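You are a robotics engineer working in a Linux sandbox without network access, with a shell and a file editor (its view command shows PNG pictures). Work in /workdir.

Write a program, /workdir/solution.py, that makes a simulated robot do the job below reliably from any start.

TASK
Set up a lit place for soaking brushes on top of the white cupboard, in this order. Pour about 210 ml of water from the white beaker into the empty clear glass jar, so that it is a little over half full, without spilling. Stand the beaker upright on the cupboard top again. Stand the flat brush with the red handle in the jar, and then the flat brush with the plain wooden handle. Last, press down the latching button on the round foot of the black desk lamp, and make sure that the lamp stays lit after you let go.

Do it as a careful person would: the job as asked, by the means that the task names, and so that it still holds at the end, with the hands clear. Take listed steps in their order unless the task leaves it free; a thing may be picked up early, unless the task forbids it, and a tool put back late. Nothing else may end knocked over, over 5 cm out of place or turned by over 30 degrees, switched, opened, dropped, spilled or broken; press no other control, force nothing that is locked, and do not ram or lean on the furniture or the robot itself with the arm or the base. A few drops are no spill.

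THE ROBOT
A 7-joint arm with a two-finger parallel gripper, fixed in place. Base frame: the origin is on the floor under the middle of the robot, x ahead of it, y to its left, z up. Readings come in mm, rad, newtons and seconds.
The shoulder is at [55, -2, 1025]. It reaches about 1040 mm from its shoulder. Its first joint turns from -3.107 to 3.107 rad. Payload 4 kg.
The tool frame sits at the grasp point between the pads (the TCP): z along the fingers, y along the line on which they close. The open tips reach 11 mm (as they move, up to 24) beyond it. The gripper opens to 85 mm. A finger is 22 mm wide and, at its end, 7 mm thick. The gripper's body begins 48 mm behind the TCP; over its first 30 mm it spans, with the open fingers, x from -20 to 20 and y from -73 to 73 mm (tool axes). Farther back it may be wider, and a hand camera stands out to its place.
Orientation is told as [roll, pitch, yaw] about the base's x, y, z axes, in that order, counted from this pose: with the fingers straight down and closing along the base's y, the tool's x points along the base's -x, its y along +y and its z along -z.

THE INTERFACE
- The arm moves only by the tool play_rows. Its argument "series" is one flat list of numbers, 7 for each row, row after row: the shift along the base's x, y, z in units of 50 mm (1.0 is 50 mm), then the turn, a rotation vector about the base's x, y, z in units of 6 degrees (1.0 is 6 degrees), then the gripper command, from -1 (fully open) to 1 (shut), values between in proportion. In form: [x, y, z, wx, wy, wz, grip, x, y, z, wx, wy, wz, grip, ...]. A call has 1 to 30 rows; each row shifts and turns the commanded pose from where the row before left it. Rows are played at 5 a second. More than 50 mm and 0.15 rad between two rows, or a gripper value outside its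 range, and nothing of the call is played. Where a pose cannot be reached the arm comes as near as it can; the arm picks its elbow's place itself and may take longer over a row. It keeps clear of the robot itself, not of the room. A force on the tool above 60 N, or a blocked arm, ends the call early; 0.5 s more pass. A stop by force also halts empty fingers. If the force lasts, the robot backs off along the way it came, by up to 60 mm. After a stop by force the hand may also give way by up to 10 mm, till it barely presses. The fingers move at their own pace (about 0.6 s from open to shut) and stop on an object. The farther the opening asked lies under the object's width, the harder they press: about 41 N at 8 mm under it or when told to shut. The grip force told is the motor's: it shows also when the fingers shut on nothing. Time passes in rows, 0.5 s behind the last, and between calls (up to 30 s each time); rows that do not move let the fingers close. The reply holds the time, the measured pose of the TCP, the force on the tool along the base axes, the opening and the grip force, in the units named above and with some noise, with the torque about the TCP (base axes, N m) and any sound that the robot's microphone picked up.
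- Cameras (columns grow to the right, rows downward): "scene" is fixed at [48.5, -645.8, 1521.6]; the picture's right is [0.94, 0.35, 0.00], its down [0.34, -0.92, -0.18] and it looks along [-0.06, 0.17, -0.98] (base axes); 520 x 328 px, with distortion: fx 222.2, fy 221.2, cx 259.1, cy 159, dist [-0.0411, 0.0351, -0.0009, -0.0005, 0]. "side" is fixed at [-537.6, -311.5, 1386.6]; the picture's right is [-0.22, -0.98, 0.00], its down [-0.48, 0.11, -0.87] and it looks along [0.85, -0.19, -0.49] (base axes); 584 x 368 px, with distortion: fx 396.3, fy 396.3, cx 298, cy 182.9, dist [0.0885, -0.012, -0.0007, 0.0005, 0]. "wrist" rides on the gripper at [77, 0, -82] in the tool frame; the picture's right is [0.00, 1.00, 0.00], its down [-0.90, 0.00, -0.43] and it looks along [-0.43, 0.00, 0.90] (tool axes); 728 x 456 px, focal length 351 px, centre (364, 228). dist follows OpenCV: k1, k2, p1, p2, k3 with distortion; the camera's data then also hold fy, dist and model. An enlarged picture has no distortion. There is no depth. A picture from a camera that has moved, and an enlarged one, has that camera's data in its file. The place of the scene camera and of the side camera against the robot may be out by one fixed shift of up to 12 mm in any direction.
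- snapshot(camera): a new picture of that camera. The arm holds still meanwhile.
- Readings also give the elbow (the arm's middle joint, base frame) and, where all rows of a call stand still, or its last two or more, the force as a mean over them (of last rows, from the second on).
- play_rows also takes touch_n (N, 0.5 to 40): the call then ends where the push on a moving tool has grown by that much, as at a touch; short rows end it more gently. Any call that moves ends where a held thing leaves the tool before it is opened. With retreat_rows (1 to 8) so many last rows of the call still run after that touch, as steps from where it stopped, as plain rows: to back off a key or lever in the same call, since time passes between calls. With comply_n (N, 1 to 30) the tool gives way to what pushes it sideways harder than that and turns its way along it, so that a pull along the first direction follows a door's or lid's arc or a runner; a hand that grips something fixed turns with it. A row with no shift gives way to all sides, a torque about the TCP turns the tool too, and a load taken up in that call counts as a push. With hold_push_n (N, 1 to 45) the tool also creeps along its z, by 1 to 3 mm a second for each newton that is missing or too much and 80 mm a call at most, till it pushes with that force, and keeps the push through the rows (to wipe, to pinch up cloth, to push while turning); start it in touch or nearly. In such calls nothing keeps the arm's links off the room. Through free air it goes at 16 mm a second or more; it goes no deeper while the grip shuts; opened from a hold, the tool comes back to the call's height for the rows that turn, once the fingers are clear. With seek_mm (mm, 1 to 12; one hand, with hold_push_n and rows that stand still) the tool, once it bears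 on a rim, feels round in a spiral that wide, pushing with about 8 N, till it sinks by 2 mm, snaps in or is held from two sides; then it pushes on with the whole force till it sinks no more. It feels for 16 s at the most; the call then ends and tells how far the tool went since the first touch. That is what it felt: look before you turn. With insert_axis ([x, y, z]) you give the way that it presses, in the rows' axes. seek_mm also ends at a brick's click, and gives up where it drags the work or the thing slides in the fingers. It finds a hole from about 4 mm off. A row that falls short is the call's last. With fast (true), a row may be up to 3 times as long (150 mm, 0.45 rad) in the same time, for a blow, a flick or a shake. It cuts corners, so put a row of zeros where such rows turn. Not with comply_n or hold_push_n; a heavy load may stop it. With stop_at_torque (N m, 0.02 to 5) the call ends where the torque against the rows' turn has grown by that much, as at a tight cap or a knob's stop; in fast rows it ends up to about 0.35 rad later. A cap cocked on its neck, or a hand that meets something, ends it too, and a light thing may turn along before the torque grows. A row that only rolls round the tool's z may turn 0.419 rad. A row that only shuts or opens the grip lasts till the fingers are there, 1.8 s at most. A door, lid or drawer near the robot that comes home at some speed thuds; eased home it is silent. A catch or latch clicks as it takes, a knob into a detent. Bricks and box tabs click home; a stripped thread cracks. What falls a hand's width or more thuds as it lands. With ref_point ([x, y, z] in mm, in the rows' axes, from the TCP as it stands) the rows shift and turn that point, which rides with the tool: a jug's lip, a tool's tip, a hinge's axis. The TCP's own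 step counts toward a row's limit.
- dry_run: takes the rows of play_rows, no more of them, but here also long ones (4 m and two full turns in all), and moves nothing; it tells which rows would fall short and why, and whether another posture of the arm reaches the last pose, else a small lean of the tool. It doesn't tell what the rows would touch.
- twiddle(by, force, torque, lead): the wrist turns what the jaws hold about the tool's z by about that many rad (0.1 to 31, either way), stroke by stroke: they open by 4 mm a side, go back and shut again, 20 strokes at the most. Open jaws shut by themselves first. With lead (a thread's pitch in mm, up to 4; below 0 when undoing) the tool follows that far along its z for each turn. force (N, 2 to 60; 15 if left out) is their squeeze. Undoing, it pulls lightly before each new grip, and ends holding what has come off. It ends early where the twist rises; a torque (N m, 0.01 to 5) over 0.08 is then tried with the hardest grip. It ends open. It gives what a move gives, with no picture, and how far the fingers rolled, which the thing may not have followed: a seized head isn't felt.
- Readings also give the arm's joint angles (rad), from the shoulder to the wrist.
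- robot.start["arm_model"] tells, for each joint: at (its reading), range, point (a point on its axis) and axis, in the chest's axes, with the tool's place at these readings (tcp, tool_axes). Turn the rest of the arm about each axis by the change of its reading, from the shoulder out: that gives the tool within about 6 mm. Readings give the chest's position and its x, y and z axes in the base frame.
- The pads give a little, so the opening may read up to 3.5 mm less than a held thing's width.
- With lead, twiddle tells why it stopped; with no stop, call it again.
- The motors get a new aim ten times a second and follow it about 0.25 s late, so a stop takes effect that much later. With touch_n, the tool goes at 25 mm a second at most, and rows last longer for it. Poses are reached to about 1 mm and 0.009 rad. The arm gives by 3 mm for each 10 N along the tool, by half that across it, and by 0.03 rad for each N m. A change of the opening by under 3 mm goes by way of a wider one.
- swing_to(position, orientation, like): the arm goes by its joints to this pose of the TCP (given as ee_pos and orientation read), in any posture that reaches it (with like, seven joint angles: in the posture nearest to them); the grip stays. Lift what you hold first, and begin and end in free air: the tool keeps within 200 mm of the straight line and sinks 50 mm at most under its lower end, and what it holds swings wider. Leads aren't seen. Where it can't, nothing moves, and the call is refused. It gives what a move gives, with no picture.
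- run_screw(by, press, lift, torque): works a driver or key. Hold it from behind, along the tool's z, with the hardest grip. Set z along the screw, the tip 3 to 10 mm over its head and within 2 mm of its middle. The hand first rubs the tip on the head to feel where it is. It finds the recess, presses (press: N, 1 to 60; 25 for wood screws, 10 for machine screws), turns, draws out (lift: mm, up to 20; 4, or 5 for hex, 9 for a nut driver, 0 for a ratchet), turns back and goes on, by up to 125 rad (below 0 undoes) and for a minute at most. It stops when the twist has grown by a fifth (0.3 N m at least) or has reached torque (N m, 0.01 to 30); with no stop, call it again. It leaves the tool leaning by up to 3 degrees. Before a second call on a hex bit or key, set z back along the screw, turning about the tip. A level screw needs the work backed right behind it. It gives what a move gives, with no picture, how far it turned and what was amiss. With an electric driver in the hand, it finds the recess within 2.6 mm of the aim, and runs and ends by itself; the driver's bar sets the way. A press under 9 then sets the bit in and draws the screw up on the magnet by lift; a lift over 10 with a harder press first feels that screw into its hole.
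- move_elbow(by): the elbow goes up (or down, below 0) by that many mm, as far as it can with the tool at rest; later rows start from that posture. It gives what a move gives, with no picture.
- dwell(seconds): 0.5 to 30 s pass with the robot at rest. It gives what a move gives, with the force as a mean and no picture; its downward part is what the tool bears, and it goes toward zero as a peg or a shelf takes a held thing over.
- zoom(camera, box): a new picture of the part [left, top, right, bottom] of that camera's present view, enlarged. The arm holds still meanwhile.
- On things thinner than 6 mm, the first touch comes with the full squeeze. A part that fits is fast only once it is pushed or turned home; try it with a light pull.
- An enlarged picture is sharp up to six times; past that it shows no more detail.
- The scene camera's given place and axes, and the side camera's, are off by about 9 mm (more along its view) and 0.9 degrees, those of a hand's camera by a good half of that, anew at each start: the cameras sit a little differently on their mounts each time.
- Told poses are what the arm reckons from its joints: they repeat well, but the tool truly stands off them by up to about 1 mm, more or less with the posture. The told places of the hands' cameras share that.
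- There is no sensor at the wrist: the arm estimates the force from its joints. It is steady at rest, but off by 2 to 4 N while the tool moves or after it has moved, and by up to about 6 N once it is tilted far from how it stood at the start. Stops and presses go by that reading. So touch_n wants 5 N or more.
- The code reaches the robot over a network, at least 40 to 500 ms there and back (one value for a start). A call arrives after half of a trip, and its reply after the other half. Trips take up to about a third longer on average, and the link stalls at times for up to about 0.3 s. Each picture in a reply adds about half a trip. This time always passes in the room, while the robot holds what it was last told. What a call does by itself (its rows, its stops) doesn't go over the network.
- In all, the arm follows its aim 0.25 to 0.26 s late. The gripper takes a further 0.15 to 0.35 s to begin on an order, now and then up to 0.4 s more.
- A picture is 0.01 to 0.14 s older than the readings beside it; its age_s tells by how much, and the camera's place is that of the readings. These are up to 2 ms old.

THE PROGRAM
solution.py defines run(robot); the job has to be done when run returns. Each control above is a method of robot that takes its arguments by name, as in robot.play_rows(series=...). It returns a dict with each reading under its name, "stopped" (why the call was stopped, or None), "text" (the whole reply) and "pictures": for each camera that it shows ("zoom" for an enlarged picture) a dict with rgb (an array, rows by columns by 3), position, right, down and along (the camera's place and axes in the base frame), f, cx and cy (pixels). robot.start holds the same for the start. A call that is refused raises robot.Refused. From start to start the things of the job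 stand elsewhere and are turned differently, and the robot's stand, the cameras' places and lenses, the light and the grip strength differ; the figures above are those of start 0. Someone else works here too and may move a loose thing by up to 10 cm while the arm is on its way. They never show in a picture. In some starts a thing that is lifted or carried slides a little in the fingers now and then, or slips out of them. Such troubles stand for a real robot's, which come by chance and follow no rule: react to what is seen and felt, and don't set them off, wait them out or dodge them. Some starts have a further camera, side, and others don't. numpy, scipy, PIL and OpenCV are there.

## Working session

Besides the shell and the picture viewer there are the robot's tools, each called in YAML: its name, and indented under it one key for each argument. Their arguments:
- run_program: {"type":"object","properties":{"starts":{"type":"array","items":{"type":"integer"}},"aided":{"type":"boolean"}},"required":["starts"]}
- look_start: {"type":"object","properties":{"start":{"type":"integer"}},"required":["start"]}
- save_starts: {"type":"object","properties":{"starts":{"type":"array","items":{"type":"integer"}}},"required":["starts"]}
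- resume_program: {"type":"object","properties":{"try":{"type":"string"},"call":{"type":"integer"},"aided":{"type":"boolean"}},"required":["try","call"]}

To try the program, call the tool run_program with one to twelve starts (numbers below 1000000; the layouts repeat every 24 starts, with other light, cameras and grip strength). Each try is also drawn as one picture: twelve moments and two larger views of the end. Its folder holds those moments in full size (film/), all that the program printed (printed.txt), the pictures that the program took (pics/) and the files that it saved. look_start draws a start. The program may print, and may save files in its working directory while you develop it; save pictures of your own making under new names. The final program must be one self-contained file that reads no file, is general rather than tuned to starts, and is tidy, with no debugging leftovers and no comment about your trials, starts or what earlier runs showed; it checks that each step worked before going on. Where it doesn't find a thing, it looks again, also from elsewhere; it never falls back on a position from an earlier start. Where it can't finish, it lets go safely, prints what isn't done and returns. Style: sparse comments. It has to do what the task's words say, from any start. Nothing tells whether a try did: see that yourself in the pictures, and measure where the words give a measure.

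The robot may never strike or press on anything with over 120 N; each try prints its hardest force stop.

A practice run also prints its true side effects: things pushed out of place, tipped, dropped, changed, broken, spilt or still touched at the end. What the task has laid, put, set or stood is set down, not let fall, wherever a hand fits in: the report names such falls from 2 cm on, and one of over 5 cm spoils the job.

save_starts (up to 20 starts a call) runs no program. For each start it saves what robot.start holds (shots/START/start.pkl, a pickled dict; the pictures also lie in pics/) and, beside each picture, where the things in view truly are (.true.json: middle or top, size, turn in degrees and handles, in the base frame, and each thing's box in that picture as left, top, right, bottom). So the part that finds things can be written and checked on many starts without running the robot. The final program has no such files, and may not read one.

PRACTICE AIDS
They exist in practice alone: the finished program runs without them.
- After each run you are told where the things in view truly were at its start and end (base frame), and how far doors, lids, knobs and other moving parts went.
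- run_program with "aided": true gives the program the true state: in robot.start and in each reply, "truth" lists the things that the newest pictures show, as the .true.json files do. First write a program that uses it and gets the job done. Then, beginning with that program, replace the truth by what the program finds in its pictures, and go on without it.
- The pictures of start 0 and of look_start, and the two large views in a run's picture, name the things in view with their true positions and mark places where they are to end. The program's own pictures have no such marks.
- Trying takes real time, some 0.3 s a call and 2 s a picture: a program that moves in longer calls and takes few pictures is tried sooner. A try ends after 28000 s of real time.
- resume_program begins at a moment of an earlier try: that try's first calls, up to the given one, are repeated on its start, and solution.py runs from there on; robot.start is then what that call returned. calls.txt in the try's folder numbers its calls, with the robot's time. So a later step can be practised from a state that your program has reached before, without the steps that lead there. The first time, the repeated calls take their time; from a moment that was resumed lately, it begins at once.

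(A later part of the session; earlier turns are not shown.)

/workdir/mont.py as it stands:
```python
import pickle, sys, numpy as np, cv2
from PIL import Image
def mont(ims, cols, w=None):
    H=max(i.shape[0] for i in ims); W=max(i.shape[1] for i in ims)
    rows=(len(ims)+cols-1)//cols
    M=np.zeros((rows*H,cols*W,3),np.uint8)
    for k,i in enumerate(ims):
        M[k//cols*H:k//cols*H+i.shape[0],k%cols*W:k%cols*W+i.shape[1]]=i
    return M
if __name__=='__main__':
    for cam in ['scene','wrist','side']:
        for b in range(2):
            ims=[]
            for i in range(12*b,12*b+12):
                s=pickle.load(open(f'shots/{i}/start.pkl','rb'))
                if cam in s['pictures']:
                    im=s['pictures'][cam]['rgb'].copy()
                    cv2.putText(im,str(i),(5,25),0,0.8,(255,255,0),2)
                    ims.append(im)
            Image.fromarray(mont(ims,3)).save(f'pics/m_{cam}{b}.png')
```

```bash
cd /workdir/dev; cat s4_plans.py; cat trace.py
```

```text
# ---------------------------------------------------------------- motions
# A thing has a pose like the tool's. The beaker: middle of the rim, z up its axis, x to the pouring lip.
# A brush: end of the bristles, z along the handle, x out of the flat side that lay uppermost.

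PINCH_OPENING, BRUSH_OPENING, CARRY = 42.0, 30.0, 125.0


def relative(tool, thing):
    back = np.swapaxes(tool[1], -1, -2)
    return apply(back, thing[0] - tool[0]), back @ thing[1]


def carried(tool, held):
    return tool[0] + apply(tool[1], held[0]), tool[1] @ held[1]


def holding(thing, held):
    R = thing[1] @ np.swapaxes(held[1], -1, -2)
    return thing[0] - apply(R, held[0]), R


def backed(pose, mm):
    return shifted(pose, -mm * pose[1][..., 2])


def allowed(gap, least, plenty, weight=1.0):
    return np.where(gap < least, -np.inf, weight * (np.minimum(gap, plenty) - plenty))


def in_reach(arm, poses):
    model = arm.kinematics
    far = np.array([norm(p - R[..., 2] * model.hand - model.shoulder) for p, R in poses])
    return np.where((far.min(0) > 275) & (far.max(0) < model.upper + model.fore - 6), 0, -np.inf)


def beaker_balls():
    ring = heading(np.arange(0, 360, 20))
    return np.vstack([np.c_[ring * (r - 3) - UP * z, np.full(len(ring), 3)]
                      for z, r in ((2, BEAKER_OUT), (40, 46.5), (80, 45), (BEAKER_HEIGHT - 3, 43.5))])


def brush_balls(width):
    head = [(0, y * (width / 2 - 5), z, 5) for y in (-1, 0, 1) for z in (5, 18, 31, 44, 57)]
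    return np.array(head + [(0, 0, z, 6) for z in np.linspace(70, BRUSH_LENGTH - 5, 11)])


def plan_look(arm, target, distance, slant, skip=(), unlike=(), like=None, facing=None, beam=25):
    """A posture from which the hand's camera sees the target above the fingers."""
    room = arm.room
    tilt, azimuth, roll, scale = grid(np.clip(slant + np.array([0, -12, 12, 26]), 2, 75), np.arange(0, 360, 30),
                                      np.arange(0, 360, 30), (1.0, 1.25))
    sight = tipped(-UP, heading(azimuth), tilt)
    R = frame(sight, heading(roll)) @ turn_about([0, 1, 0], CAMERA_TILT - 13)
    camera = target - sight * (distance * scale)[:, None]
    pose = camera - R @ CAMERA_AT, R
    ray = target - sight[:, None] * np.linspace(60, distance, 8)[:, None]
    merit = (allowed(room.gap([pose], arm.balls()), 15, 40) + in_reach(arm, [pose]) - 0.5 * np.abs(tilt - slant) - 40 * (scale - 1)
             - np.maximum(beam - room.distance(ray, skip + ("top",)).min(1), 0) + 3 * dot(R[..., 0], -room.out)
             - 0.2 * arm.overhang(*pose))
    if like is not None:
        merit -= 15 * norm(turn_between(arm.kinematics.forward(like[None])[1], R))
    if facing is not None:
        merit += 25 * dot(heading(roll), facing)
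    for other in unlike:
        merit -= 25 * np.maximum(1.4 - norm(turn_between(other, R)), 0)
    found = arm.choose([pose], merit, near=like)
    return found and found[1]


def beaker_grip(place, azimuth, side, lean):
    """The pinch on the wall opposite the lip, and the pose that this gives the beaker."""
    lip = -heading(azimuth)
    ahead = side[..., None] * np.cross(UP, lip)
    rim = place + UP * BEAKER_HEIGHT + 0 * lip
    return (rim - 46 * lip - 12 * UP, frame(tipped(-UP, ahead, lean), ahead)), (rim, frame(UP, lip))


def sagged(grip, beaker):
    """The beaker's pose once it hangs from the pinch."""
    sag = turn_about(beaker[1][:, 1], 2.3)
    return grip[0] + sag @ (beaker[0] - grip[0]) + 2 * unit(level(grip[1][:, 0])) - beaker[1][:, 0], sag @ beaker[1]


def brimming_tilt(ml):
    """The tilt at which so much water stands level with the beaker's lip."""
    tilts, z = np.arange(89.0, 5, -1), np.arange(BEAKER_FLOOR + 0.5, BEAKER_HEIGHT)[:, None]
    radius = beaker_radius(z)
    wet = np.arccos(np.clip((BEAKER_IN - (BEAKER_HEIGHT - z) / np.tan(np.radians(tilts))) / radius, -1, 1))
    return np.interp(ml, (radius ** 2 * (wet - np.sin(wet) * np.cos(wet))).sum(0) / 1000, tilts)


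def over_jar(mouth, way, beyond, tilt, clear=4.0):
    """The tilted beaker, as low as it can be over the jar with its lip so far beyond the middle."""
    R = frame(tipped(UP, way, tilt), way)
    rise = min(BEAKER_HEIGHT * np.cos(np.radians(tilt)), (JAR_OUT + beyond) * np.tan(np.radians(88 - tilt)))
    return mouth + way * beyond + UP * (rise + clear) - R[..., 0] * BEAKER_OUT, R


def way_to_jar(mouth, way, side, ready):
    """From beside the jar, where the camera sees it past the beaker, to just short of pouring."""
    beside = mouth - 120 * side[..., None] * np.cross(UP, way) + UP * (CARRY + BEAKER_HEIGHT - JAR_HEIGHT), frame(UP, way)
    return [beside] + [over_jar(mouth, way, beyond, ready * part, clear)
                       for beyond, part, clear in ((8, 0.25, 28), (8, 0.62, 24), (8, 0.88, 14), (8, 1.0, 4))]


def pouring(mouth, way, onset, end):
    """One pose a row. The flow begins and ends briskly, since a trickle runs back along the outer wall."""
    jump = min(13.0, 0.6 * (end - onset))
    rows = [(8, onset - 1), (8, onset + 0.35 * jump), (6, onset + 0.77 * jump), (3, onset + jump)]
    rows += [(0, tilt) for tilt in np.linspace(onset + jump, end, max(2, round((end - onset - jump) / 1.8) + 1))[1:]]
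    return [over_jar(mouth, way, *row) for row in rows + [(3, end - 7), (8, end - 13), (14, end - 15)]]


def pour_merits(arm, mouth, way, side, held):
    room = arm.room
    beakers = way_to_jar(mouth, way, side, 43.0) + [over_jar(mouth, way, 0, tilt) for tilt in (60.0, 76.0)]
    tools = [holding(beaker, held) for beaker in beakers]
    merit = (allowed(room.gap(tools, hand_balls(8), ("beaker",)), 5, 25, 1.5) + in_reach(arm, tools)
             + allowed(room.gap(beakers, beaker_balls(), ("beaker", "jar")), 3, 10, 3) - 1.6 * norm(level(mouth - room.places["jar"])))
    return [tools[k] for k in (0, 1, 4, 6)], merit


def pour_options(room, *more):
    azimuth, offset, *more = grid(np.arange(0, 360, 10), (0, 4, 8, 12), *more)
    return room.places["jar"] + UP * JAR_HEIGHT + room.out * offset[:, None], azimuth, *more


def plan_pour(arm, held, side):
    mouth, azimuth = pour_options(arm.room)
    way = heading(azimuth)
    found = arm.choose(*pour_merits(arm, mouth, way, np.full(len(way), side), held), from_here=True)
    return found and (mouth[found[0]] - arm.room.places["jar"], way[found[0]])


def way_to_beaker(grip):
    return [shifted(backed(grip, 55), UP * 60), backed(grip, 55), grip, shifted(grip, UP * CARRY)]


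def plan_beaker(arm):
    """A pinch from which the pouring can follow without letting go."""
    room = arm.room
    mouth, pour_azimuth, side, lean = pour_options(room, (-1, 1), (25, 35))
    held = relative(*beaker_grip(room.places["beaker"], pour_azimuth + 180, side, lean))
    pour_keys, pour_merit = pour_merits(arm, mouth, heading(pour_azimuth), side, held)
    best_offset = pour_merit.reshape(36, 4, 4).max(1, keepdims=True).repeat(4, 1).ravel()
    index, swing = grid(np.flatnonzero(np.isfinite(pour_merit) & (pour_merit == best_offset)), (0, -30, 30, -60, 60, -100, 100))
    options = pour_azimuth[index] + 180 + swing, side[index], lean[index]
    keys = way_to_beaker(beaker_grip(room.places["beaker"], *options)[0])
    merit = (pour_merit[index] + allowed(room.gap(keys, whole_hand(PINCH_OPENING), ("beaker",)), 5, 25, 1.5)
             + in_reach(arm, keys) - 0.04 * np.abs(swing) - 0.2 * (lean[index] - 25))
    found = arm.choose(keys + picked(pour_keys, index), merit)
    return found and ([v[found[0]] for v in options], *found[1:])


def free_spots(room, home, held, brushes):
    """Shifts from the beaker's first place, none towards the near end of the top, at which it can be set down."""
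    along, out = grid((0, 30, 60), (0, -30, 30, -60, 60, -110, 110))
    shifts = room.along * along[:, None] + room.out * out[:, None]
    places = home[0] + shifts, np.broadcast_to(home[1], (len(shifts), 3, 3))
    free = np.min([room.gap([places], beaker_balls(), ("beaker", "top")), lying_gap(places[0], brushes) - BEAKER_OUT,
                   room.gap(way_to_beaker(holding(places, held)), whole_hand(PINCH_OPENING), ("beaker",)),
                   dot(room.front - places[0], room.out) - 40], 0)
    return shifts[np.argsort(norm(shifts) + 30 * np.maximum(2 - free, 0))[:4]]


def brush_grip(brush, at, lean, roll, side):
    """Pads across the brush so far from its tip, with their lowest corner just over the top."""
    way = -brush[1][..., 2]
    R = turn_about(way, roll) @ frame(tipped(-UP, way, lean), -side[..., None] * way)
    ends = brush[0] - way * at[..., None] + UP * (1.5 - BRUSH_THICKNESS / 2)
    rise = 11 * np.abs(R[..., 2, 0]) + 13 * np.abs(R[..., 2, 1])
    return ends + UP * rise[..., None] - R[..., 2] * finger_reach(11), R


def way_to_brush(grip):
    return [shifted(backed(grip, 70), UP * 60), backed(grip, 45), grip, shifted(grip, UP * 30), shifted(backed(grip, 30), UP * 130)]


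def brush_grip_merits(arm, keys):
    room = arm.room
    return (allowed(room.gap(keys, hand_balls(BRUSH_OPENING)), 4, 15, 2) + in_reach(arm, keys)
            + allowed(room.gap(keys, finger_balls(BRUSH_OPENING), ("top",)), 3, 10, 2))


def standing_brush(jar, azimuth, lean, inset, twist, width):
    """The tip on the jar's floor and the handle inset from the rim; twist turns the flat side from the leaning way."""
    way = heading(azimuth)
    R = frame(tipped(UP, way, lean), heading(azimuth + twist))
    foot = JAR_IN - inset - (JAR_HEIGHT - JAR_FLOOR) * np.tan(np.radians(lean))
    rise = JAR_FLOOR + BRUSH_THICKNESS / 2 * np.abs(R[..., 2, 0]) + width / 2 * np.abs(R[..., 2, 1])
    return jar + way * foot[..., None] + UP * rise[..., None], R


def way_into_jar(jar, brush, held):
    down, way = holding(brush, held), unit(level(brush[1][..., 2]))
    entry = way * np.maximum(dot(jar - brush[0], way), 0)[..., None]
    return [shifted(down, entry + UP * (JAR_HEIGHT + 30)), shifted(down, entry + UP * (JAR_HEIGHT - 15)), down,
            backed(down, 45), shifted(backed(down, 70), UP * 60)]


def standing_options(arm, held, width, leans, insets):
    room, jar, balls = arm.room, arm.room.places["jar"], brush_balls(width)
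    *options, twist, back = grid(np.arange(0, 360, 15), leans, insets, (0, -22, 22, -45, 45), (0, 180))
    options.append(twist + back)
    brush = standing_brush(jar, *options, width)
    keys = way_into_jar(jar, brush, held)
    points = brush[0][:, None] + balls[:, :3] @ brush[1].swapaxes(1, 2)
    inside = (JAR_IN - norm(level(points - jar)) - balls[:, 3])[:, balls[:, 2] < 60].min(1)
    brushes = [carried(key, held) for key in keys[:3]]
    merit = (allowed(room.gap(keys, whole_hand(BRUSH_OPENING)), 4, 20, 1.5) + in_reach(arm, keys) + allowed(inside, 2, 6, 3)
             + allowed(room.gap(brushes, balls, ("jar", "top", "standing")), 3, 12, 1.5) - 0.15 * np.abs(twist))
    for tip, end in room.standing:
        passed = points[:, None] + UP * np.arange(0, JAR_HEIGHT + 30, 12)[:, None, None]
        gaps = np.minimum(segment_distance(passed, tip, end) - 6, segment_distance(passed, tip, tip + 0.26 * (end - tip)) - 12)
        merit += allowed((gaps - balls[:, 3]).min((1, 2)), -9, 4, 3)
    return options, keys, merit


def plan_standing(arm, held, width, blocked=()):
    """The first brush is leant as it will come to rest; the second goes in steeply beside it."""
    room = arm.room
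    options, keys, merit = standing_options(arm, held, width, (4,), (9, 13, 17))
    if not room.standing:
        second = np.maximum(merit.reshape(24, -1).max(1), -40)
        beside = np.max([np.roll(second, k) for k in (-7, -6, -5, 5, 6, 7)], 0)
        options, keys, merit = standing_options(arm, held, width, (28, 20, 12), (9,))
        at_rest = room.from_wall(room.places["jar"] + heading(options[0]) * 92)
        merit += beside[options[0] // 15] + 0.5 * (options[1] - 28) + 0.3 * np.minimum(at_rest, 0)
    for azimuth in blocked:
        merit -= 40 * ramp(dot(heading(options[0]), heading(azimuth)), 0.5, 1)
    found = arm.choose(keys, merit)
    return found and ([v[found[0]] for v in options], *found[1:])


def lying_gap(points, others):
    """Free space between points and the brushes that lie about."""
    return np.min([np.full(points.shape[:-1], 99.0)] + [
        segment_distance(level(points), level(p), level(p + R[:, 2] * length)) - half
        for p, R in others for length, half in ((60, 15), (BRUSH_LENGTH, 7))], 0)


def brush_grip_options(arm, brush, others, *options):
    keys = way_to_brush(brush_grip(brush, *options))
    p, R = keys[2]
    pads = p[:, None] + finger_balls(BRUSH_OPENING)[[0, 3, 6, 9], :3] @ R.swapaxes(1, 2)
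    return keys, brush_grip_merits(arm, keys) + allowed(lying_gap(pads, others).min(1) - 5, 1, 8, 2) - 1.2 * np.abs(options[2])


def plan_brush(arm, brush, others, width):
    """A grip from which the camera sees the handle's end and neck, and the brush can be stood in the jar."""
    best = (-50, None)
    for lean, spots in ((20, (150, 140, 160, 130)), (30, (150, 140, 160, 130)), (12, (140, 130))):
        options = grid(spots, (lean,), (0, -8, 8), (1,))
        keys, merit = brush_grip_options(arm, brush, others, *options)
        merit += -0.6 * abs(lean - 22) - 0.3 * np.abs(options[0] - 150)
        found = merit.max() > best[0] and arm.choose(keys, merit)
        if found and found[2] > best[0]:
            chosen = [v[found[0]] for v in options]
            then = plan_standing(arm, relative(brush_grip(brush, *chosen), brush), width)
            mark = then and found[2] + max(then[2], -25)
            if then and mark > best[0]:
                best = mark, (chosen, found[1], mark)
    return best[1]


def plan_relay(arm, brush, others, width):
    """For a brush that lies awkwardly: any grip on it, and a better place to lay it."""
    room = arm.room
    ends = [dot(room.places[name] - room.front, room.along) for name in ("beaker", "jar", "foot")]
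    along, back, azimuth = grid(np.arange(min(ends) + 100, max(ends), 40), np.arange(60, 380, 40), np.arange(0, 360, 20))
    places = lying_brush(room.front + room.along * along[:, None] - room.out * back[:, None], heading(azimuth))
    points = places[0][:, None] + places[1][:, None, :, 2] * np.linspace(0, BRUSH_LENGTH, 9)[:, None]
    free = np.min([room.distance(points, ("top",)) - 12, lying_gap(points, others), dot(room.front - points, room.out)], 0).min(1)
    usual = [np.full(len(free), v) for v in (150, 20, 0, 1)]
    liking = (allowed(free, 22, 40) + brush_grip_options(arm, places, others, *usual)[1]
              - 0.04 * norm(points[:, 4] - brush[0] - brush[1][:, 2] * 100) - 2 * norm(turn_between(brush[1], places[1])))
    options = grid((85, 75, 100, 120, 140), (0, -15, 15, -30, 30, -45), (0, -8, 8), (1, -1))
    keys, merit = brush_grip_options(arm, brush, others, *options)
    keys, merit = keys[:4], merit - 0.15 * np.abs(options[0] - 85) - 0.25 * np.abs(options[1])
    held = relative(keys[2], brush)
    for i in np.argsort(-liking)[:40]:
        place = places[0][i], places[1][i]
        if not np.isfinite(liking[i]):
            break
        carry = way_to_lay(keys[3], holding(place, held))
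        clear = room.gap([carried(pose, held) for pose in subdivide([keys[3]] + carry[:2], 40, 0.25)], brush_balls(width), ("top",))
        more = brush_grip_options(arm, place, others, *options)[1] + allowed(clear, min(room.gap([brush], brush_balls(width), ("top",)) - 1, 8), 8)
        found = arm.choose(keys + carry, merit + more + allowed(room.gap(subdivide([keys[3]] + carry, 40, 0.25), hand_balls(12)), 4, 15))
        then = found and plan_brush(arm, place, others, width)
        if then and then[2] > -38:
            return [v[found[0]] for v in options], found[1], place
    return None


def way_to_lay(lifted, down):
    towards = unit(level(down[0] - lifted[0])) * np.minimum(norm(level(down[0] - lifted[0])), 45)[..., None]
    return [shifted(lifted, towards + UP * 10), shifted(down, UP * 40), down]


def way_to_button(button, azimuth, lean):
    ahead = heading(azimuth)
    R = frame(tipped(-UP, ahead, lean), ahead)
    touch = button - R[..., 2] * finger_reach(0) + R[..., 0] * 9, R
    return [shifted(backed(touch, 60), UP * 20), shifted(touch, UP * 12), shifted(touch, -UP * 4)]


def plan_button(arm, button):
    options = azimuth, lean = grid(np.arange(0, 360, 15), (15, 22, 30, 38))
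    keys = way_to_button(button, *options)
    merit = allowed(arm.room.gap(keys, hand_balls(0)), 6, 25, 1.5) + in_reach(arm, keys) - 0.5 * lean
    found = arm.choose(keys, merit)
    return found and ([v[found[0]] for v in options], *found[1:])


# ---- development trace
import pickle as _pickle, time as _time, traceback as _tb
np.set_printoptions(precision=2, suppress=True, linewidth=220)
_out, _log, _state = open('out.txt', 'w'), [], {'T': {}, 'stack': [], 'clock': 0, 'calls': 0}
def _fmt(v):
    if isinstance(v, View): return 'V%d' % [e[1] is v.picture for e in _log].index(True) if any(e[1] is v.picture for e in _log) else 'V'
    if isinstance(v, np.ndarray): return 'R' if v.shape == (3, 3) else str(v.round(2)) if v.size < 10 else f'<{v.shape}>'
    if isinstance(v, (float, np.floating)): return '%.2f' % v
    if isinstance(v, Ring): return v.kind + str(int(v.radius))
    if isinstance(v, (list, tuple)): return '(' + ','.join(_fmt(x) for x in v[:5]) + ')'
    if isinstance(v, (str, int, bool, np.integer, np.bool_, type(None))): return str(v)
    return '.'
def _say(*a): print('%5.0f' % _state['clock'], ' ' * len(_state['stack']) + ' '.join(map(str, a)), file=_out, flush=True)
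def _wrap(f, name, brief):
    def g(*a, **k):
        args = ' '.join(x for x in (_fmt(v) for v in a) if x != '.')
        if not brief: _say('>', name, args[:90]); _state['stack'].append(name)
        t = _time.process_time()
        try: r = f(*a, **k)
        except Exception as e:
            _say('!', name, repr(e)); raise
        finally:
            if not brief: _state['stack'].pop()
        t = _time.process_time() - t
        if brief or r is not None: _say('=', name, args[:22] if brief else '', '->', _fmt(r), '%.1fs' % t if t > 1 else '')
        return r
    return g
for _n in 'find_front search_ring ring_place_ ring_shows fit_mount water_level search_brush brush_in_hand beaker_in_hand search_standing search_button brightening plan_beaker plan_pour plan_brush plan_relay plan_button'.split():
    if _n in globals(): globals()[_n] = _wrap(globals()[_n], _n, True)
for _c, _ns in ((Eye, 'sweep find survey water_in standing find_button find_cupboard'), (Job, 'recover fill_jar take_beaker pour set_beaker_down stand_brush fetch pick lay insert press_button check_jar put_brush_back')):
    for _n in _ns.split():
        if hasattr(_c, _n): setattr(_c, _n, _wrap(getattr(_c, _n), _n, False))
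_NAMES = {'beaker': 'white beaker', 'jar': 'water jar', 'red': 'red flat brush', 'wood': 'wooden paste brush'}
_spot = Eye.spot
def _spot2(s, name, views, anywhere=False):
    ok = _spot(s, name, views, anywhere); t = _state['T'].get(_NAMES.get(name))
    _say('spot', name, ok, _fmt(s.middle(name)), 'err ' + _fmt((s.middle(name) - t['centre'])[:2].round(1)) if ok and t else '')
    return ok
Eye.spot = _spot2
class _Robot:
    def __init__(s, r):
        s.r, s.start, s.Refused = r, r.start, r.Refused; s.note(r.start)
    def note(s, rep):
        for t in rep.get('truth', []):
            k = t['name'] + ('_top' if 'top' in t else ''); old = _state['T'].get(k)
            if old and k in _NAMES.values() and norm(np.subtract(t['centre'], old['centre'])) > 6: _say('TRUTH', k, old['centre'], '->', t['centre'], t.get('yaw'), t.get('tilt'))
            _state['T'][k] = t
    def __getattr__(s, n):
        def f(**k):
            _state['calls'] += 1
            try: rep = getattr(s.r, n)(**k)
            except s.Refused as e: _say('REFUSED', n, e); raise
            _state['clock'] = rep.get('clock', _state['clock'])
            if n in ('snapshot', 'zoom'):
                s.note(rep); j = _state['job']
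                _log.append(('/'.join(_state['stack'][-2:]), list(rep['pictures'].values())[0], dict(_state['T']), j.arm.measured, j.arm.opening, j.held, j.eye.mount.copy()))
                _say('pic', len(_log) - 1, 'call', _state['calls'])
            elif rep['stopped'] or 'heard' in rep['text'] or 'touch_n' in k or (n == 'play_rows' and len(k['series']) == 7):
                _say(n, 'call', _state['calls'], 'at', np.array(rep['ee_pos']), 'F', rep['contact_force'], 'op', rep['opening'], rep['stopped'] or '', *[l for l in rep['text'].splitlines() if 'heard' in l])
            return rep
        return f
_init = Job.__init__
def _init2(s, robot): _state['job'] = s; _init(s, robot)
Job.__init__ = _init2
_run = run
def run(robot):
    try: _run(_Robot(robot))
    except Exception: print(_tb.format_exc()[-900:]); _say(_tb.format_exc())
    _pickle.dump(_log, open('log.pkl', 'wb'))
```

```bash
cd /workdir; ls; ls runs 2>/dev/null | tail -30; cat dev/t_inhand.py; cat dev/t_show.py; cat dev/common.py
```

```text
dev
mont.py
pics
runs
shots
solution.py
start0
summ.py
summ2.py
019_start129
019_start130
019_start131
019_start132
019_start133
019_start134
019_start135
019_start136
019_start137
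020_start128
021_start128
022_start128
023_start113
023_start123
023_start126
023_start128
023_start133
023_start136
024_start113
024_start123
024_start126
024_start128
024_start133
024_start136
025_start113
025_start123
025_start126
025_start128
025_start133
025_start136
from common import *
globals().update(lib())
NAMES={'red':'red flat brush','wood':'wooden paste brush'}
def truepose(t):
    m=-heading(t['yaw'])*np.cos(np.radians(t['tilt']))+UP*np.sin(np.radians(t['tilt'])); return np.array(t['centre'],float),m
for r in sys.argv[1:]:
    for i,(tag,p,T,tool,op,held,mount) in enumerate(load(r)):
        if held is None or abs(held[0][0])<60: continue
        k=min(NAMES,key=lambda k:norm(np.array(T[NAMES[k]]['centre'])-brush_middle(carried(tool,held))))
        h,mark=brush_in_hand(View(p,mount),tool,k,held); c=tool[1].T@(T[NAMES[k]]['centre']-tool[0]); _,m=truepose(T[NAMES[k]]); m=tool[1].T@m
        ang=lambda v:np.degrees(np.arctan2(-v[2],v[0]))
        print(r[4:],i,tag,k,f'mark {mark:.2f} prior {brush_middle(held).round(1)} {ang(held[1][:,2]):.1f} est {brush_middle(h).round(1)} {ang(h[1][:,2]):.1f} true {c.round(1)} {ang(m):.1f} y{m[1]:.2f}')
import sys, pickle, numpy as np, cv2
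log = pickle.load(open(f'../runs/{sys.argv[1]}/log.pkl','rb'))
ims = [log[int(i)][1]['rgb'] for i in sys.argv[2:]]
while len(ims) % 2: ims.append(ims[0]*0)
im = np.vstack([np.hstack(ims[i:i+2]) for i in range(0,len(ims),2)])
cv2.imwrite('../pics/a.png', im[...,::-1])
import pickle, sys, numpy as np, cv2
sys.path.insert(0,'/workdir')
from PIL import Image
from mont import mont
RUNS=['011_start3','011_start8','016_start96','016_start100','016_start102','016_start109','016_start112','016_start113']
def load(r): return pickle.load(open(f'/workdir/runs/{r}/log.pkl','rb'))
def proj(p,P):
    d=np.asarray(P,float)-p['position']; z=d@p['along']
    return np.stack([p['cx']+p['f']*(d@p['right'])/z,p['cy']+p['f']*(d@p['down'])/z],-1)
def crop(p,P,half,size=400):
    d=np.asarray(P,float)-p['position']; z=d@p['along']; u,v=proj(p,P); h=half*p['f']/z; k=size/2/h
    M=np.array([[k,0,size/2-k*u],[0,k,size/2-k*v]])
    return cv2.warpAffine(p['rgb'],M,(size,size),flags=cv2.INTER_CUBIC),M
def save(ims,cols,name='a'): Image.fromarray(mont(ims,cols)).save(f'/workdir/pics/{name}.png')
def lib(*more):
    g={}
    exec(compile(''.join(open(f'/workdir/dev/{n}.py').read() for n in ('s1_kin','s2_arm','s3_see','s4_plans')+more),'lib','exec'),g); return g
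np.set_printoptions(precision=2,suppress=True,linewidth=200)
def cupboard(T):
    c=T['supply cupboard top_top']; a=np.radians(c['yaw']-180.); U=np.array([np.cos(a),np.sin(a),0]); return np.array(c['top'],float),U,np.cross([0,0,1.],U)
```

```bash
cd /workdir/dev; grep -v -E "search_ring|= find |> find |pic " ../runs/019_start128/out.txt | cut -c1-190 | head -120; python3 t_inhand.py 019_start136
```

```text
    0 > find_cupboard 
    0  = find_front (V) [  55.1     1.89 1 -> ([ 181.82 -298.46  800.  ],[-0.  1.  0.]) 
    0 > survey 
    0  > sweep (jar,beaker)
    4   spot foot False [ 647.8  -605.93  812.  ] 
    5   spot foot False [ 647.8  -605.93  812.  ] 
    7   spot foot True [ 641.1  -580.98  812.  ] 
    7   spot jar True [ 208.62 -623.39  895.  ] err [-0.4  3.6]
    7   spot beaker True [  63.46 -479.41  920.  ] err [1.5 2.6]
    7  = sweep  -> (V0,V1,V2) 2.0s
   12   spot jar True [ 209.69 -623.53  895.  ] err [0.7 3.5]
   16   spot jar True [ 210.97 -628.13  895.  ] err [ 2.  -1.1]
   19   spot beaker True [  64.05 -479.34  920.  ] err [2.1 2.7]
   24   spot beaker True [  59.32 -478.18  920.  ] err [-2.7  3.8]
   24  = fit_mount (((V2,band37,<(90, 2)> -> [ 1.74 -2.3  -2.85 -0.   -0.   -0.  ] 
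   24  = find_front (V0,V1,V2) [  55.1     -> ([ 258.24 -297.06  800.  ],[ 0.  1. -0.]) 
   24  spot foot True [ 642.26 -584.08  812.  ] 
   24  = search_brush V0 red [  82.61 -492.6 -> (([ 497.38 -576.34  805.  ],R),0.48,False) 
   24  = search_brush V1 red [ 112.44 -492.6 -> (([ 497.16 -575.94  805.  ],R),0.55,False) 
   24  = search_brush V2 red [ 314.37 -493.2 -> (([ 497.6  -574.87  805.  ],R),0.80,True) 
   24  spot red True [ 464.15 -480.63  805.  ] err [-1.9  1.4]
   24  = search_brush V0 wood [  82.61 -492. -> (([ 364.33 -687.74  805.  ],R),0.81,True) 
   24  = search_brush V1 wood [ 112.44 -492. -> (([ 364.16 -688.67  805.  ],R),0.57,False) 
   24  = search_brush V2 wood [ 314.37 -493. -> (([ 364.59 -687.24  805.  ],R),0.76,True) 
   24  spot wood True [ 348.03 -589.08  805.  ] err [-1.   0.9]
   24 > fill_jar 
   24  > water_in beaker
   28    spot beaker True [  61.32 -481.06  920.  ] err [-0.7  0.9]
   28   = water_level V7 beaker [  61.32 -48 -> 70.88 
   32    spot beaker True [  60.62 -481.07  920.  ] err [-1.4  0.9]
   32   = water_level V8 beaker [  60.62 -48 -> 70.66 
   32  = water_in  -> 364.68 
   32  > take_beaker 
   32   = plan_beaker  -> ((120,-1,35),[-1.13  0.25  0.    1.87  0.71  1.08 -1.85],-10.41) 
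   33   play_rows call 19 at [  51.5 -450.6 1061.2] F [0.2, -0.2, 1.0] op 41.6 
   39   spot beaker True [  61.32 -480.93  920.  ] err [-0.7  1.1]
   42   play_rows call 23 at [  38.3 -440.6  908.4] F [0.7, -0.4, -0.6] op 41.6 
   43   play_rows call 24 at [  38.8 -440.9  908.7] F [0.6, -2.4, 0.2] op 8.8 
   45   TRUTH white beaker [62.0, -482.0, 860.0] -> [56.0, -478.0, 883.0] 163.0 3
   45   = beaker_in_hand V10 ([  38.9 -440.9  9 -> ([  6.38 -44.19  -3.81],R) 
   47   play_rows call 27 at [  38.4 -440.1 1034. ] F [1.0, -1.1, -0.6] op 0.0 stopped in row 5: the held thing left the tool; the commanded pose is now the measured one
   47   ! take_beaker Failed('the arm was stopped on its way')
   47  > recover 
   50   play_rows call 29 at [  38.4 -440.1 1033.9] F [0.7, -1.7, -1.1] op 42.0 
   51   play_rows call 30 at [  37.6 -441.1 1032.7] F [0.5, -1.3, -1.0] op 42.0 
   54   TRUTH white beaker [56.0, -478.0, 883.0] -> [10.0, -423.0, 860.0] 147.0 0
   54   spot jar True [ 207.96 -625.97  895.  ] err [-1.  1.]
   56   spot beaker True [   9.24 -422.12  920.  ] err [-0.8  0.9]
   57   spot beaker True [   8.83 -422.3   920.  ] err [-1.2  0.7]
   57  > take_beaker 
   57   = plan_beaker  -> ((80,-1,35),[-1.2   0.4   0.    1.65  0.52  1.46 -2.27],-12.17) 
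   58   play_rows call 37 at [  60.2 -384.9 1041.1] F [0.7, -2.0, -1.0] op 42.0 
   65   spot beaker True [  10.41 -422.09  920.  ] err [0.4 0.9]
   68   play_rows call 41 at [  18.2 -376.6  907.6] F [0.6, -0.1, 0.3] op 42.0 
   70   play_rows call 42 at [  18.3 -376.7  908.9] F [0.5, -0.5, 1.3] op 8.4 
   72   TRUTH white beaker [10.0, -423.0, 860.0] -> [9.0, -416.0, 882.0] 145.0 3
   72   = beaker_in_hand V15 ([  18.8 -376.7  9 -> ([  5.91 -43.18  -4.53],R) 
   74  = take_beaker  -> -1 
   74  > pour -1 364.68 210.00
   74   = plan_pour ([  5.91 -43.18  -4.53 -> ([ 0.  0. 95.],[1. 0. 0.]) 
   75   play_rows call 46 at [  18.7 -376.3 1033.5] F [0.2, -1.6, -0.4] op 0.0 stopped in row 2: the held thing left the tool; the commanded pose is now the measured one
   75   ! pour Failed('the arm was stopped on its way')
   75  > recover 
   78   play_rows call 48 at [  18.6 -376.4 1033.5] F [1.0, -1.5, -0.4] op 42.3 
   81   TRUTH white beaker [9.0, -416.0, 882.0] -> [15.0, -283.0, 859.0] 106.0 6
   81   spot jar True [ 208.23 -626.3   895.  ] err [-0.8  0.7]
   84   spot beaker False [  10.41 -422.09  920.  ] 
   90   spot beaker False [  10.41 -422.09  920.  ] 
   90   > sweep (beaker) -70
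   92    spot foot False [ 642.26 -584.08  812.  ] 
   96    spot foot False [ 642.26 -584.08  812.  ] 
   98    spot foot True [ 640.52 -587.08  812.  ] 
   98    spot beaker False [  10.41 -422.09  920.  ] 
   98   = sweep  -> (V19,V20,V21) 1.4s
  106   spot beaker False [  10.41 -422.09  920.  ] 
  120   spot beaker False [  10.41 -422.09  920.  ] 
  120   > sweep (beaker) 70
  127    spot foot True [ 637.76 -589.71  812.  ] 
  129    spot foot True [ 635.76 -585.71  812.  ] 
  131    spot foot True [ 642.36 -586.24  812.  ] 
  131    spot beaker False [  10.41 -422.09  920.  ] 
  131   = sweep  -> (V24,V25,V26) 1.5s
  141   spot beaker False [  10.41 -422.09  920.  ] 
  147   spot beaker False [  10.41 -422.09  920.  ] 
  147   > sweep (beaker) 0
  150    spot foot True [ 626.31 -587.05  812.  ] 
  151    spot foot True [ 628.31 -581.05  812.  ] 
  154    spot foot True [ 645.75 -587.5   812.  ] 
  154    spot beaker False [  10.41 -422.09  920.  ] 
  154   = sweep  -> (V29,V30,V31) 1.4s
  162   spot beaker False [  10.41 -422.09  920.  ] 
  165   spot beaker False [  10.41 -422.09  920.  ] 
  165   ! find Failed('the beaker is not to be seen')
  165  ! fill_jar Failed('the beaker is not to be seen')
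  165 > recover 
  167  play_rows call 86 at [ 168.4 -368.3 1026.2] F [0.0, -0.7, -1.7] op 42.3 
start136 21 insert/find red mark 0.88 prior [-40.    0.4  31.2] 11.9 est [-40.5   0.7  31.7] 12.6 true [-40.3  -0.4  31.2] 14.0 y-0.01
start136 22 stand_brush/insert red mark 0.82 prior [-40.5   0.7  31.7] 12.6 est [-40.9   0.7  32. ] 12.6 true [-40.5  -0.7  31.6] 14.4 y-0.02
start136 35 insert/find wood mark 0.45 prior [-47.5   0.4  40.4] 19.8 est [-24.1   0.2  44.3] 46.6 true [-52.2  -0.6  34.7] 26.7 y-0.00
start136 36 stand_brush/insert wood mark 0.56 prior [-24.1   0.2  44.3] 46.6 est [-24.2   0.4  45. ] 47.2 true [-52.4   0.3  35.1] 26.6 y-0.00
start136 37 insert/find wood mark 0.63 prior [-24.2   0.4  45. ] 47.2 est [-57.4  -0.5  28.3] 22.9 true [-55.7  -0.6  26.9] 24.3 y0.01
start136 48 insert/find wood mark 0.62 prior [-43.    0.   50.1] 30.2 est [-41.8   0.1  54.7] 35.2 true [-42.5  -0.3  54.9] 100.9 y0.46
start136 49 stand_brush/insert wood mark 0.51 prior [-41.8   0.1  54.7] 35.2 est [-41.5  -0.   56.2] 37.1 true [-41.1  -0.2  56.5] 36.4 y0.00
```

```bash
cd /workdir/dev; grep -v -E "search_ring|= find |> find " ../runs/019_start136/out.txt | cut -c1-190 | sed -n '/stand_brush/,$p' | head -150; grep -n -B12 "no clear way" ../runs/019_start125/out.txt | cut -c1-170 | head -40
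```

```text
  125 > stand_brush red
  125  > fetch red
  129    pic 19 call 57
  129    = search_brush V19 red [614.8  -80.85 -> (([544.68  36.45 805.  ],R),0.91,True) 
  129    spot red True [587.52 -53.91 805.  ] err [-0.5  0.1]
  129   = search_brush V19 wood [ 448.98 -246 -> (None,0.00,False) 
  129   spot wood False [ 551.69 -349.43  805.  ] 
  129   = plan_brush ([544.68  36.45 805.   -> ((140,12,0,1),[-0.28  0.78  0.    1.   -0.16  1.5  -0.83],-18.46) 
  129   > pick red (140,12,0,1) [-0.28  0.78  0.    1.   -0.16  1.5  -0.83]
  132    play_rows call 58 at [ 537.8  -53.9 1010.5] F [1.2, -0.1, 1.7] op 30.0 
  137    pic 20 call 61
  140    play_rows call 62 at [607.5 -95.7 833.8] F [0.8, -0.3, -1.2] op 30.0 
  143    play_rows call 63 at [607.8 -95.  825.1] F [-0.2, -0.6, -0.6] op 30.0 stopped in row 11: the force on the tool changed by as much as was asked; the commanded pose now lies on the ro
  144    play_rows call 64 at [608.2 -95.2 827.4] F [0.5, -0.2, -2.0] op 30.0 
  145    play_rows call 65 at [608.1 -95.2 827.3] F [0.4, -0.2, -2.0] op 9.8 
  150  > insert red
  154    TRUTH red flat brush [588.0, -54.0, 805.0] -> [453.0, -350.0, 1023.0] 51.0 43
  154    pic 21 call 69
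  154    spot jar True [ 406.34 -477.54  895.  ] err [-0.7  1.5]
  154   = brush_in_hand V21 ([ 435.6 -362.5 10 -> (([-138.11    0.77   53.58],R),0.88) 
  159   TRUTH red flat brush [453.0, -350.0, 1023.0] -> [367.0, -502.0, 1023.0] 30.0 64
  159   pic 22 call 72
  159   = brush_in_hand V22 ([ 358.3 -495.7 10 -> (([-138.49    0.82   53.82],R),0.82) 
  161   play_rows call 73 at [ 358.5 -495.4 1073.3] F [0.6, -1.1, -5.6] op 9.8 
  166   play_rows call 74 at [ 375.8 -485.7  956.7] F [-0.7, -2.3, -3.8] op 9.8 
  170   play_rows call 75 at [ 375.1 -486.4  942.4] F [-1.7, -2.4, -1.5] op 9.8 
  171   play_rows call 76 at [ 375.3 -486.   942.3] F [-1.0, -2.6, -3.0] op 9.8 
  172   play_rows call 77 at [ 376.  -485.4  941.3] F [0.1, -1.1, -6.4] op 30.0 
  175   TRUTH red flat brush [367.0, -502.0, 1023.0] -> [387.0, -491.0, 886.0] 34.0 55
  175   pic 23 call 79
  175  = insert  -> V23 1.4s
  175  > standing red (V23)
  179   pic 24 call 81
  179   spot jar True [ 406.52 -477.55  895.  ] err [-0.5  1.5]
  179   = search_standing (V23,V24) red [ 406.52 -> (([ 434.64 -457.58  805.  ],[ 339.84 -521.31  969.16]),0.90) 
  179  = standing  -> ([ 434.64 -457.58  805.  ],[ 339.84 -521.31  969.16]) 
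  179 > stand_brush wood
  179  > fetch wood
  183    pic 25 call 83
  183    = search_brush V25 wood [ 448.98 -246 -> (([ 454.35 -370.72  805.  ],R),0.83,True) 
  183    spot wood True [ 552.11 -349.68  805.  ] err [-0.9  0.3]
  183   = plan_brush ([ 454.35 -370.72  805 -> None 
  183   = plan_brush ([ 491.46 -387.98  805 -> ((150,30,0,1),[-0.14  0.84  0.    1.03  0.48  1.5   1.1 ],-14.97) 
  183   = plan_relay ([ 454.35 -370.72  805 -> ((85,0,8,-1),[-0.57  0.65  0.    1.24  0.11  1.16 -2.4 ],([ 491.46 -387.98  805.  ],R)) 
  183   > pick wood (85,0,8,-1) [-0.57  0.65  0.    1.24  0.11  1.16 -2.4 ]
  185    play_rows call 84 at [ 536.8 -275.2 1002.6] F [1.5, -0.4, -2.7] op 30.0 
  193    pic 26 call 87
  196    play_rows call 88 at [ 535.9 -349.8  834.1] F [0.7, 0.0, -1.1] op 30.0 
  199    play_rows call 89 at [ 535.9 -349.7  826.1] F [0.9, -1.0, -0.5] op 30.0 stopped in row 10: the force on the tool changed by as much as was asked; the commanded pose now lies on the 
  200    play_rows call 90 at [ 536.4 -349.1  826. ] F [0.6, -1.3, -1.3] op 30.0 
  202    play_rows call 91 at [ 536.4 -349.1  826. ] F [0.7, -1.4, -1.7] op 0.0 
  202    ! pick Failed('the fingers have missed the wooden brush')
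  202   ! fetch Failed('the fingers have missed the wooden brush')
  202  > recover 
  205   play_rows call 93 at [ 536.4 -349.1  826. ] F [0.5, -1.1, -1.8] op 30.0 
  208  > fetch wood
  212    TRUTH wooden paste brush [553.0, -350.0, 805.0] -> [602.0, -277.0, 805.0] -180.0 3
  212    pic 27 call 96
  212    = search_brush V27 wood [ 449.07 -246 -> (([ 500.81 -276.71  805.  ],R),0.87,True) 
  212    spot wood True [ 600.81 -276.82  805.  ] err [-1.2  0.2]
  215    pic 28 call 98
  215    = search_brush V28 wood [ 509.82 -185 -> (([ 501.02 -276.92  805.  ],R),0.86,True) 
  215    spot wood True [ 601.02 -276.76  805.  ] err [-1.   0.2]
  215   = plan_brush ([ 501.02 -276.92  805 -> None 
  215   = plan_brush ([ 519.74 -359.69  805 -> ((150,20,0,1),[-0.18  0.82  0.    0.97  0.33  1.48  1.18],-19.01) 
  215   = plan_relay ([ 501.02 -276.92  805 -> ((85,0,0,-1),[-0.49  0.75  0.    1.03  0.    1.36 -2.65],([ 519.74 -359.69  805.  ],R)) 
  215   > pick wood (85,0,0,-1) [-0.49  0.75  0.    1.03  0.    1.36 -2.65]
  217    play_rows call 99 at [ 585.6 -202.5 1002.4] F [3.6, -1.5, -1.3] op 30.0 
  226    pic 29 call 102
  228    play_rows call 103 at [ 584.8 -276.7  832.7] F [2.0, -0.7, -1.6] op 30.0 
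  231    play_rows call 104 at [ 585.6 -277.1  823.3] F [2.2, -0.3, -0.2] op 30.0 stopped in row 11: the force on the tool changed by as much as was asked; the commanded pose now lies on the
  232    play_rows call 105 at [ 585.5 -276.9  824.5] F [2.1, -0.5, -1.3] op 30.0 
  234    play_rows call 106 at [ 585.4 -276.8  824.5] F [1.9, -0.5, -1.4] op 9.8 
  236   > lay ([ 519.74 -359.69  805.  ],R)
  241    play_rows call 109 at [ 561.8 -286.1  831.7] F [2.1, 2.9, -0.9] op 9.4 
  244    play_rows call 110 at [ 562.4 -285.8  824.3] F [0.9, 1.5, 0.5] op 9.4 
  245    play_rows call 111 at [ 561.8 -286.1  823.3] F [1.7, 0.5, 0.0] op 30.0 
  252    TRUTH wooden paste brush [602.0, -277.0, 805.0] -> [571.0, -271.0, 805.0] -120.0 2
  252    pic 30 call 114
  252    = search_brush V30 wood [ 496.17 -199 -> (([ 519.68 -357.95  805.  ],R),0.77,True) 
  252    spot wood True [ 570.06 -271.56  805.  ] err [-0.9 -0.6]
  252   = plan_brush ([ 519.68 -357.95  805 -> ((150,20,0,1),[-0.18  0.82  0.    0.97  0.33  1.48  1.17],-19.03) 
  252   > pick wood (150,20,0,1) [-0.18  0.82  0.    0.97  0.33  1.48  1.17]
  254    play_rows call 115 at [ 565.4 -209.3 1006.4] F [-0.1, -0.5, -4.0] op 30.0 
  262    pic 31 call 118
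  266    play_rows call 119 at [ 599.8 -220.5  834.6] F [1.5, 1.5, -3.1] op 30.0 
  269    play_rows call 120 at [ 600.  -220.   825.9] F [0.2, -0.4, -2.4] op 30.0 stopped in row 11: the force on the tool changed by as much as was asked; the commanded pose now lies on the
  270    play_rows call 121 at [ 600.  -220.3  827.2] F [0.4, -0.5, -3.5] op 30.0 
  272    play_rows call 122 at [ 600.  -220.2  827.2] F [0.3, -0.7, -3.3] op 9.8 
  276  > insert wood
  279    swing_to call 125 at [ 664.6 -137.8 1105.4] F [2.3, -0.2, 4.7] op 0.0 the held thing left the tool; the commanded pose is now the measured one
  279    ! find Failed('the arm was stopped on its way')
  279   ! insert Failed('the arm was stopped on its way')
  279  > recover 
  282   play_rows call 127 at [ 664.4 -137.8 1098.4] F [2.8, 0.1, -0.7] op 30.0 
  282  > fetch wood
  287    TRUTH wooden paste brush [571.0, -271.0, 805.0] -> [611.0, -241.0, 805.0] -124.0 3
  287    pic 32 call 129
  287    = search_brush V32 wood [ 497.09 -198 -> (([ 552.88 -323.83  805.  ],R),0.80,True) 
  287    spot wood True [ 609.44 -241.37  805.  ] err [-1.6 -0.4]
  289    pic 33 call 131
  289    = search_brush V33 wood [ 531.87 -163 -> (([ 553.24 -323.58  805.  ],R),0.80,True) 
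  289    spot wood True [ 609.57 -240.95  805.  ] err [-1.4  0. ]
  289   = plan_brush ([ 553.24 -323.58  805 -> ((150,20,0,1),[-0.13  0.97  0.    0.66  0.31  1.67  1.11],-26.96) 
  289   > pick wood (150,20,0,1) [-0.13  0.97  0.    0.66  0.31  1.67  1.11]
  291    play_rows call 132 at [ 545.6 -237.2 1006.3] F [1.4, -0.1, 0.2] op 30.0 
  297    pic 34 call 135
  300    play_rows call 136 at [ 642.3 -191.7  835.2] F [1.4, -0.1, -1.7] op 30.0 
  303    play_rows call 137 at [ 642.8 -191.3  826. ] F [-1.0, -0.6, -1.9] op 30.0 stopped in row 11: the force on the tool changed by as much as was asked; the commanded pose now lies on th
  304    play_rows call 138 at [ 642.9 -191.4  826.8] F [-0.7, -0.9, -3.4] op 30.0 
  306    play_rows call 139 at [ 642.9 -191.4  827. ] F [-0.5, -0.9, -3.4] op 9.8 
  310  > insert wood
  319    REFUSED swing_to it found no way there; nothing moved
  326    TRUTH wooden paste brush [611.0, -241.0, 805.0] -> [407.0, -308.0, 975.0] 91.0 71
  326    pic 35 call 147
  326    spot jar True [ 406.2  -477.49  895.  ] err [-0.8  1.5]
  326   = brush_in_hand V35 ([ 406.6 -321.1 10 -> (([-92.87   0.2  116.89],R),0.45) 
  332   TRUTH wooden paste brush [407.0, -308.0, 975.0] -> [405.0, -474.0, 1019.0] 105.0 66
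  332   pic 36 call 150
  332   = brush_in_hand V36 ([ 410.  -491.5 10 -> (([-92.11   0.4  118.34],R),0.56) 
  334   play_rows call 151 at [ 410.  -491.3 1080.3] F [1.8, 0.2, -2.5] op 9.4 
  338   play_rows call 152 at [ 410.8 -492.4 1019. ] F [1.5, -1.0, -1.8] op 9.4 stopped in row 10: the force on the tool changed by as much as was asked; the commanded pose now lies on the r
  338   ! insert Failed('the wooden brush has met something in the jar')
  338  > recover 
  342  > insert wood
  345    REFUSED swing_to it found no way there; nothing moved
  355    TRUTH wooden paste brush [405.0, -474.0, 1019.0] -> [288.0, -382.0, 1019.0] 163.0 53
  355    pic 37 call 160
  355    spot jar True [ 405.85 -476.24  895.  ] err [-1.2  0.8]
  355   = brush_in_hand V37 ([ 322.6 -391.9 10 -> (([-149.54   -0.49   67.18],R),0.63) 
  355   REFUSED swing_to it found no way there; nothing moved
  364   swing_to call 163 at [ 457.2 -402.4 1139.3] F [2.7, 0.6, -0.6] op 0.0 the held thing left the tool; the commanded pose is now the measured one heard: thud
  364   ! insert Failed('the arm was stopped on its way')
  364  > recover 
  367   play_rows call 165 at [ 458.  -401.4 1139.5] F [1.5, 0.4, -1.2] op 30.0 
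  367  > standing wood ()
  372   TRUTH wooden paste brush [288.0, -382.0, 1019.0] -> [261.0, -376.0, 805.0] -13.0 178
  372   pic 38 call 167
  372   spot jar True [ 406.09 -476.12  895.  ] err [-0.9  0.9]
  372   = search_standing (V38) wood [ 406.09 -4 -> (([ 379.83 -498.    805.  ],[ 383.5  -408.53  983.83]),0.03) 
  381   pic 39 call 170
  381   spot jar True [ 405.03 -476.41  895.  ] err [-2.   0.6]
  381   = search_standing (V38,V39) wood [ 405.0 -> (([ 382.13 -496.7   805.  ],[ 383.58 -408.13  984.32]),0.02) 
  387   pic 40 call 172
  387   spot jar True [ 405.91 -476.4   895.  ] err [-1.1  0.6]
  387   = search_standing (V39,V40) wood [ 405.9 -> (([ 434.59 -470.19  805.  ],[ 341.49 -428.93  977.13]),0.04) 
  387  > fetch wood
  392    pic 41 call 174
  392    = search_brush V41 wood [ 532.14 -163 -> (None,0.00,False) 
  392    spot wood False [ 609.57 -240.95  805.  ] 
258-  298   = search_ring V35 band37 [ 423.36 -5 -> ([ 423.36 -558.57  895.  ],37.40,0.57) 
259-  298   spot jar True [ 422.84 -558.38  895.  ] err [-1.2  2.6]
260-  298   = search_standing (V34,V35) wood [ 422.8 -> (([ 425.14 -559.09  805.  ],[ 461.58 -595.04  998.34]),0.78) 
261-  298  = standing  -> ([ 425.14 -559.09  805.  ],[ 461.58 -595.04  998.34]) 
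262-  298 > press_button 11
263-  298  > find_button 
264-  298   > find foot 280 25
265-  314    pic 36 call 143
266-  314    = search_ring V36 step84 [ 800.77 -1 -> ([ 802.77 -163.62  812.  ],86.10,0.90) 
267-  314    spot foot True [ 803.25 -165.12  812.  ] 
268-  314   = find  -> V36 
269-  314   = search_button V36 [ 803.25 -165.12   -> ([ 750.85 -170.32  825.  ],0.00) 
270:  314   ! find_button Failed('there is no clear way for the arm')
271:  314  ! press_button Failed('there is no clear way for the arm')
```

```bash
cd /workdir/dev; python3 t_show.py 019_start136 35 36 37 49; sed -n 262,300p ../runs/019_start125/out.txt | cut -c1-170
```

```text
  298 > press_button 11
  298  > find_button 
  298   > find foot 280 25
  314    pic 36 call 143
  314    = search_ring V36 step84 [ 800.77 -1 -> ([ 802.77 -163.62  812.  ],86.10,0.90) 
  314    spot foot True [ 803.25 -165.12  812.  ] 
  314   = find  -> V36 
  314   = search_button V36 [ 803.25 -165.12   -> ([ 750.85 -170.32  825.  ],0.00) 
  314   ! find_button Failed('there is no clear way for the arm')
  314  ! press_button Failed('there is no clear way for the arm')
  314 > recover 
  318  play_rows call 145 at [743.7 -24.7 927.8] F [-1.4, -0.5, 0.5] op 30.3 
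  318 > press_button 16
  318  > find_button 
  318   > find foot 280 25
  321    pic 37 call 148
  321    = search_ring V37 step84 [ 803.25 -1 -> ([ 803.25 -163.12  812.  ],86.10,0.90) 
  321    spot foot True [ 803.53 -164.58  812.  ] 
  321   = find  -> V37 
  321   = search_button V37 [ 803.53 -164.58   -> ([ 749.13 -176.18  825.  ],0.08) 
  335   pic 38 call 154
  335   = search_button V38 [ 803.53 -164.58   -> ([ 749.13 -178.58  825.  ],0.60) 
  335  = find_button  -> [ 749.13 -178.58  825.  ] 
  335  = plan_button [ 749.13 -178.58  825. -> ((60,22),[-0.45  1.09  0.    0.5  -0.38  1.53  1.51],-12.91) 
  337  play_rows call 155 at [ 691.6 -197.7  905.7] F [-1.3, -0.9, 1.1] op 0.0 
  343  pic 39 call 158
  343  = search_button V39 [ 803.53 -164.58   -> ([ 749.53 -178.98  825.  ],0.47) 
  347  play_rows call 159 at [ 748.9 -179.1  862.2] F [-1.0, -0.4, 0.9] op 0.0 
  351  play_rows call 160 at [ 748.8 -179.6  848. ] F [-6.7, 0.4, 14.0] op 0.0  heard: click
  355 play_rows call 162 at [ 737.4 -198.5  925.2] F [-1.0, -0.5, 0.6] op 0.0 
  364 pic 40 call 166
  364 = brightening V39 V40 -> 0.59 
  364 > check_jar 
  366  play_rows call 167 at [ 737.2 -199.2  926.4] F [-0.8, -0.2, 1.5] op 85.3 
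  366  > standing red
  370   pic 41 call 169
  370   = search_ring V41 band37 [ 422.84 -5 -> ([ 423.88 -558.38  895.  ],37.40,0.62) 
  370   spot jar True [ 423.82 -558.16  895.  ] err [-0.2  2.8]
  370   = search_standing (V41) red [ 423.82 -55 -> (([ 438.12 -533.3   805.  ],[ 392.2  -603.05  986.73]),0.77) 
```

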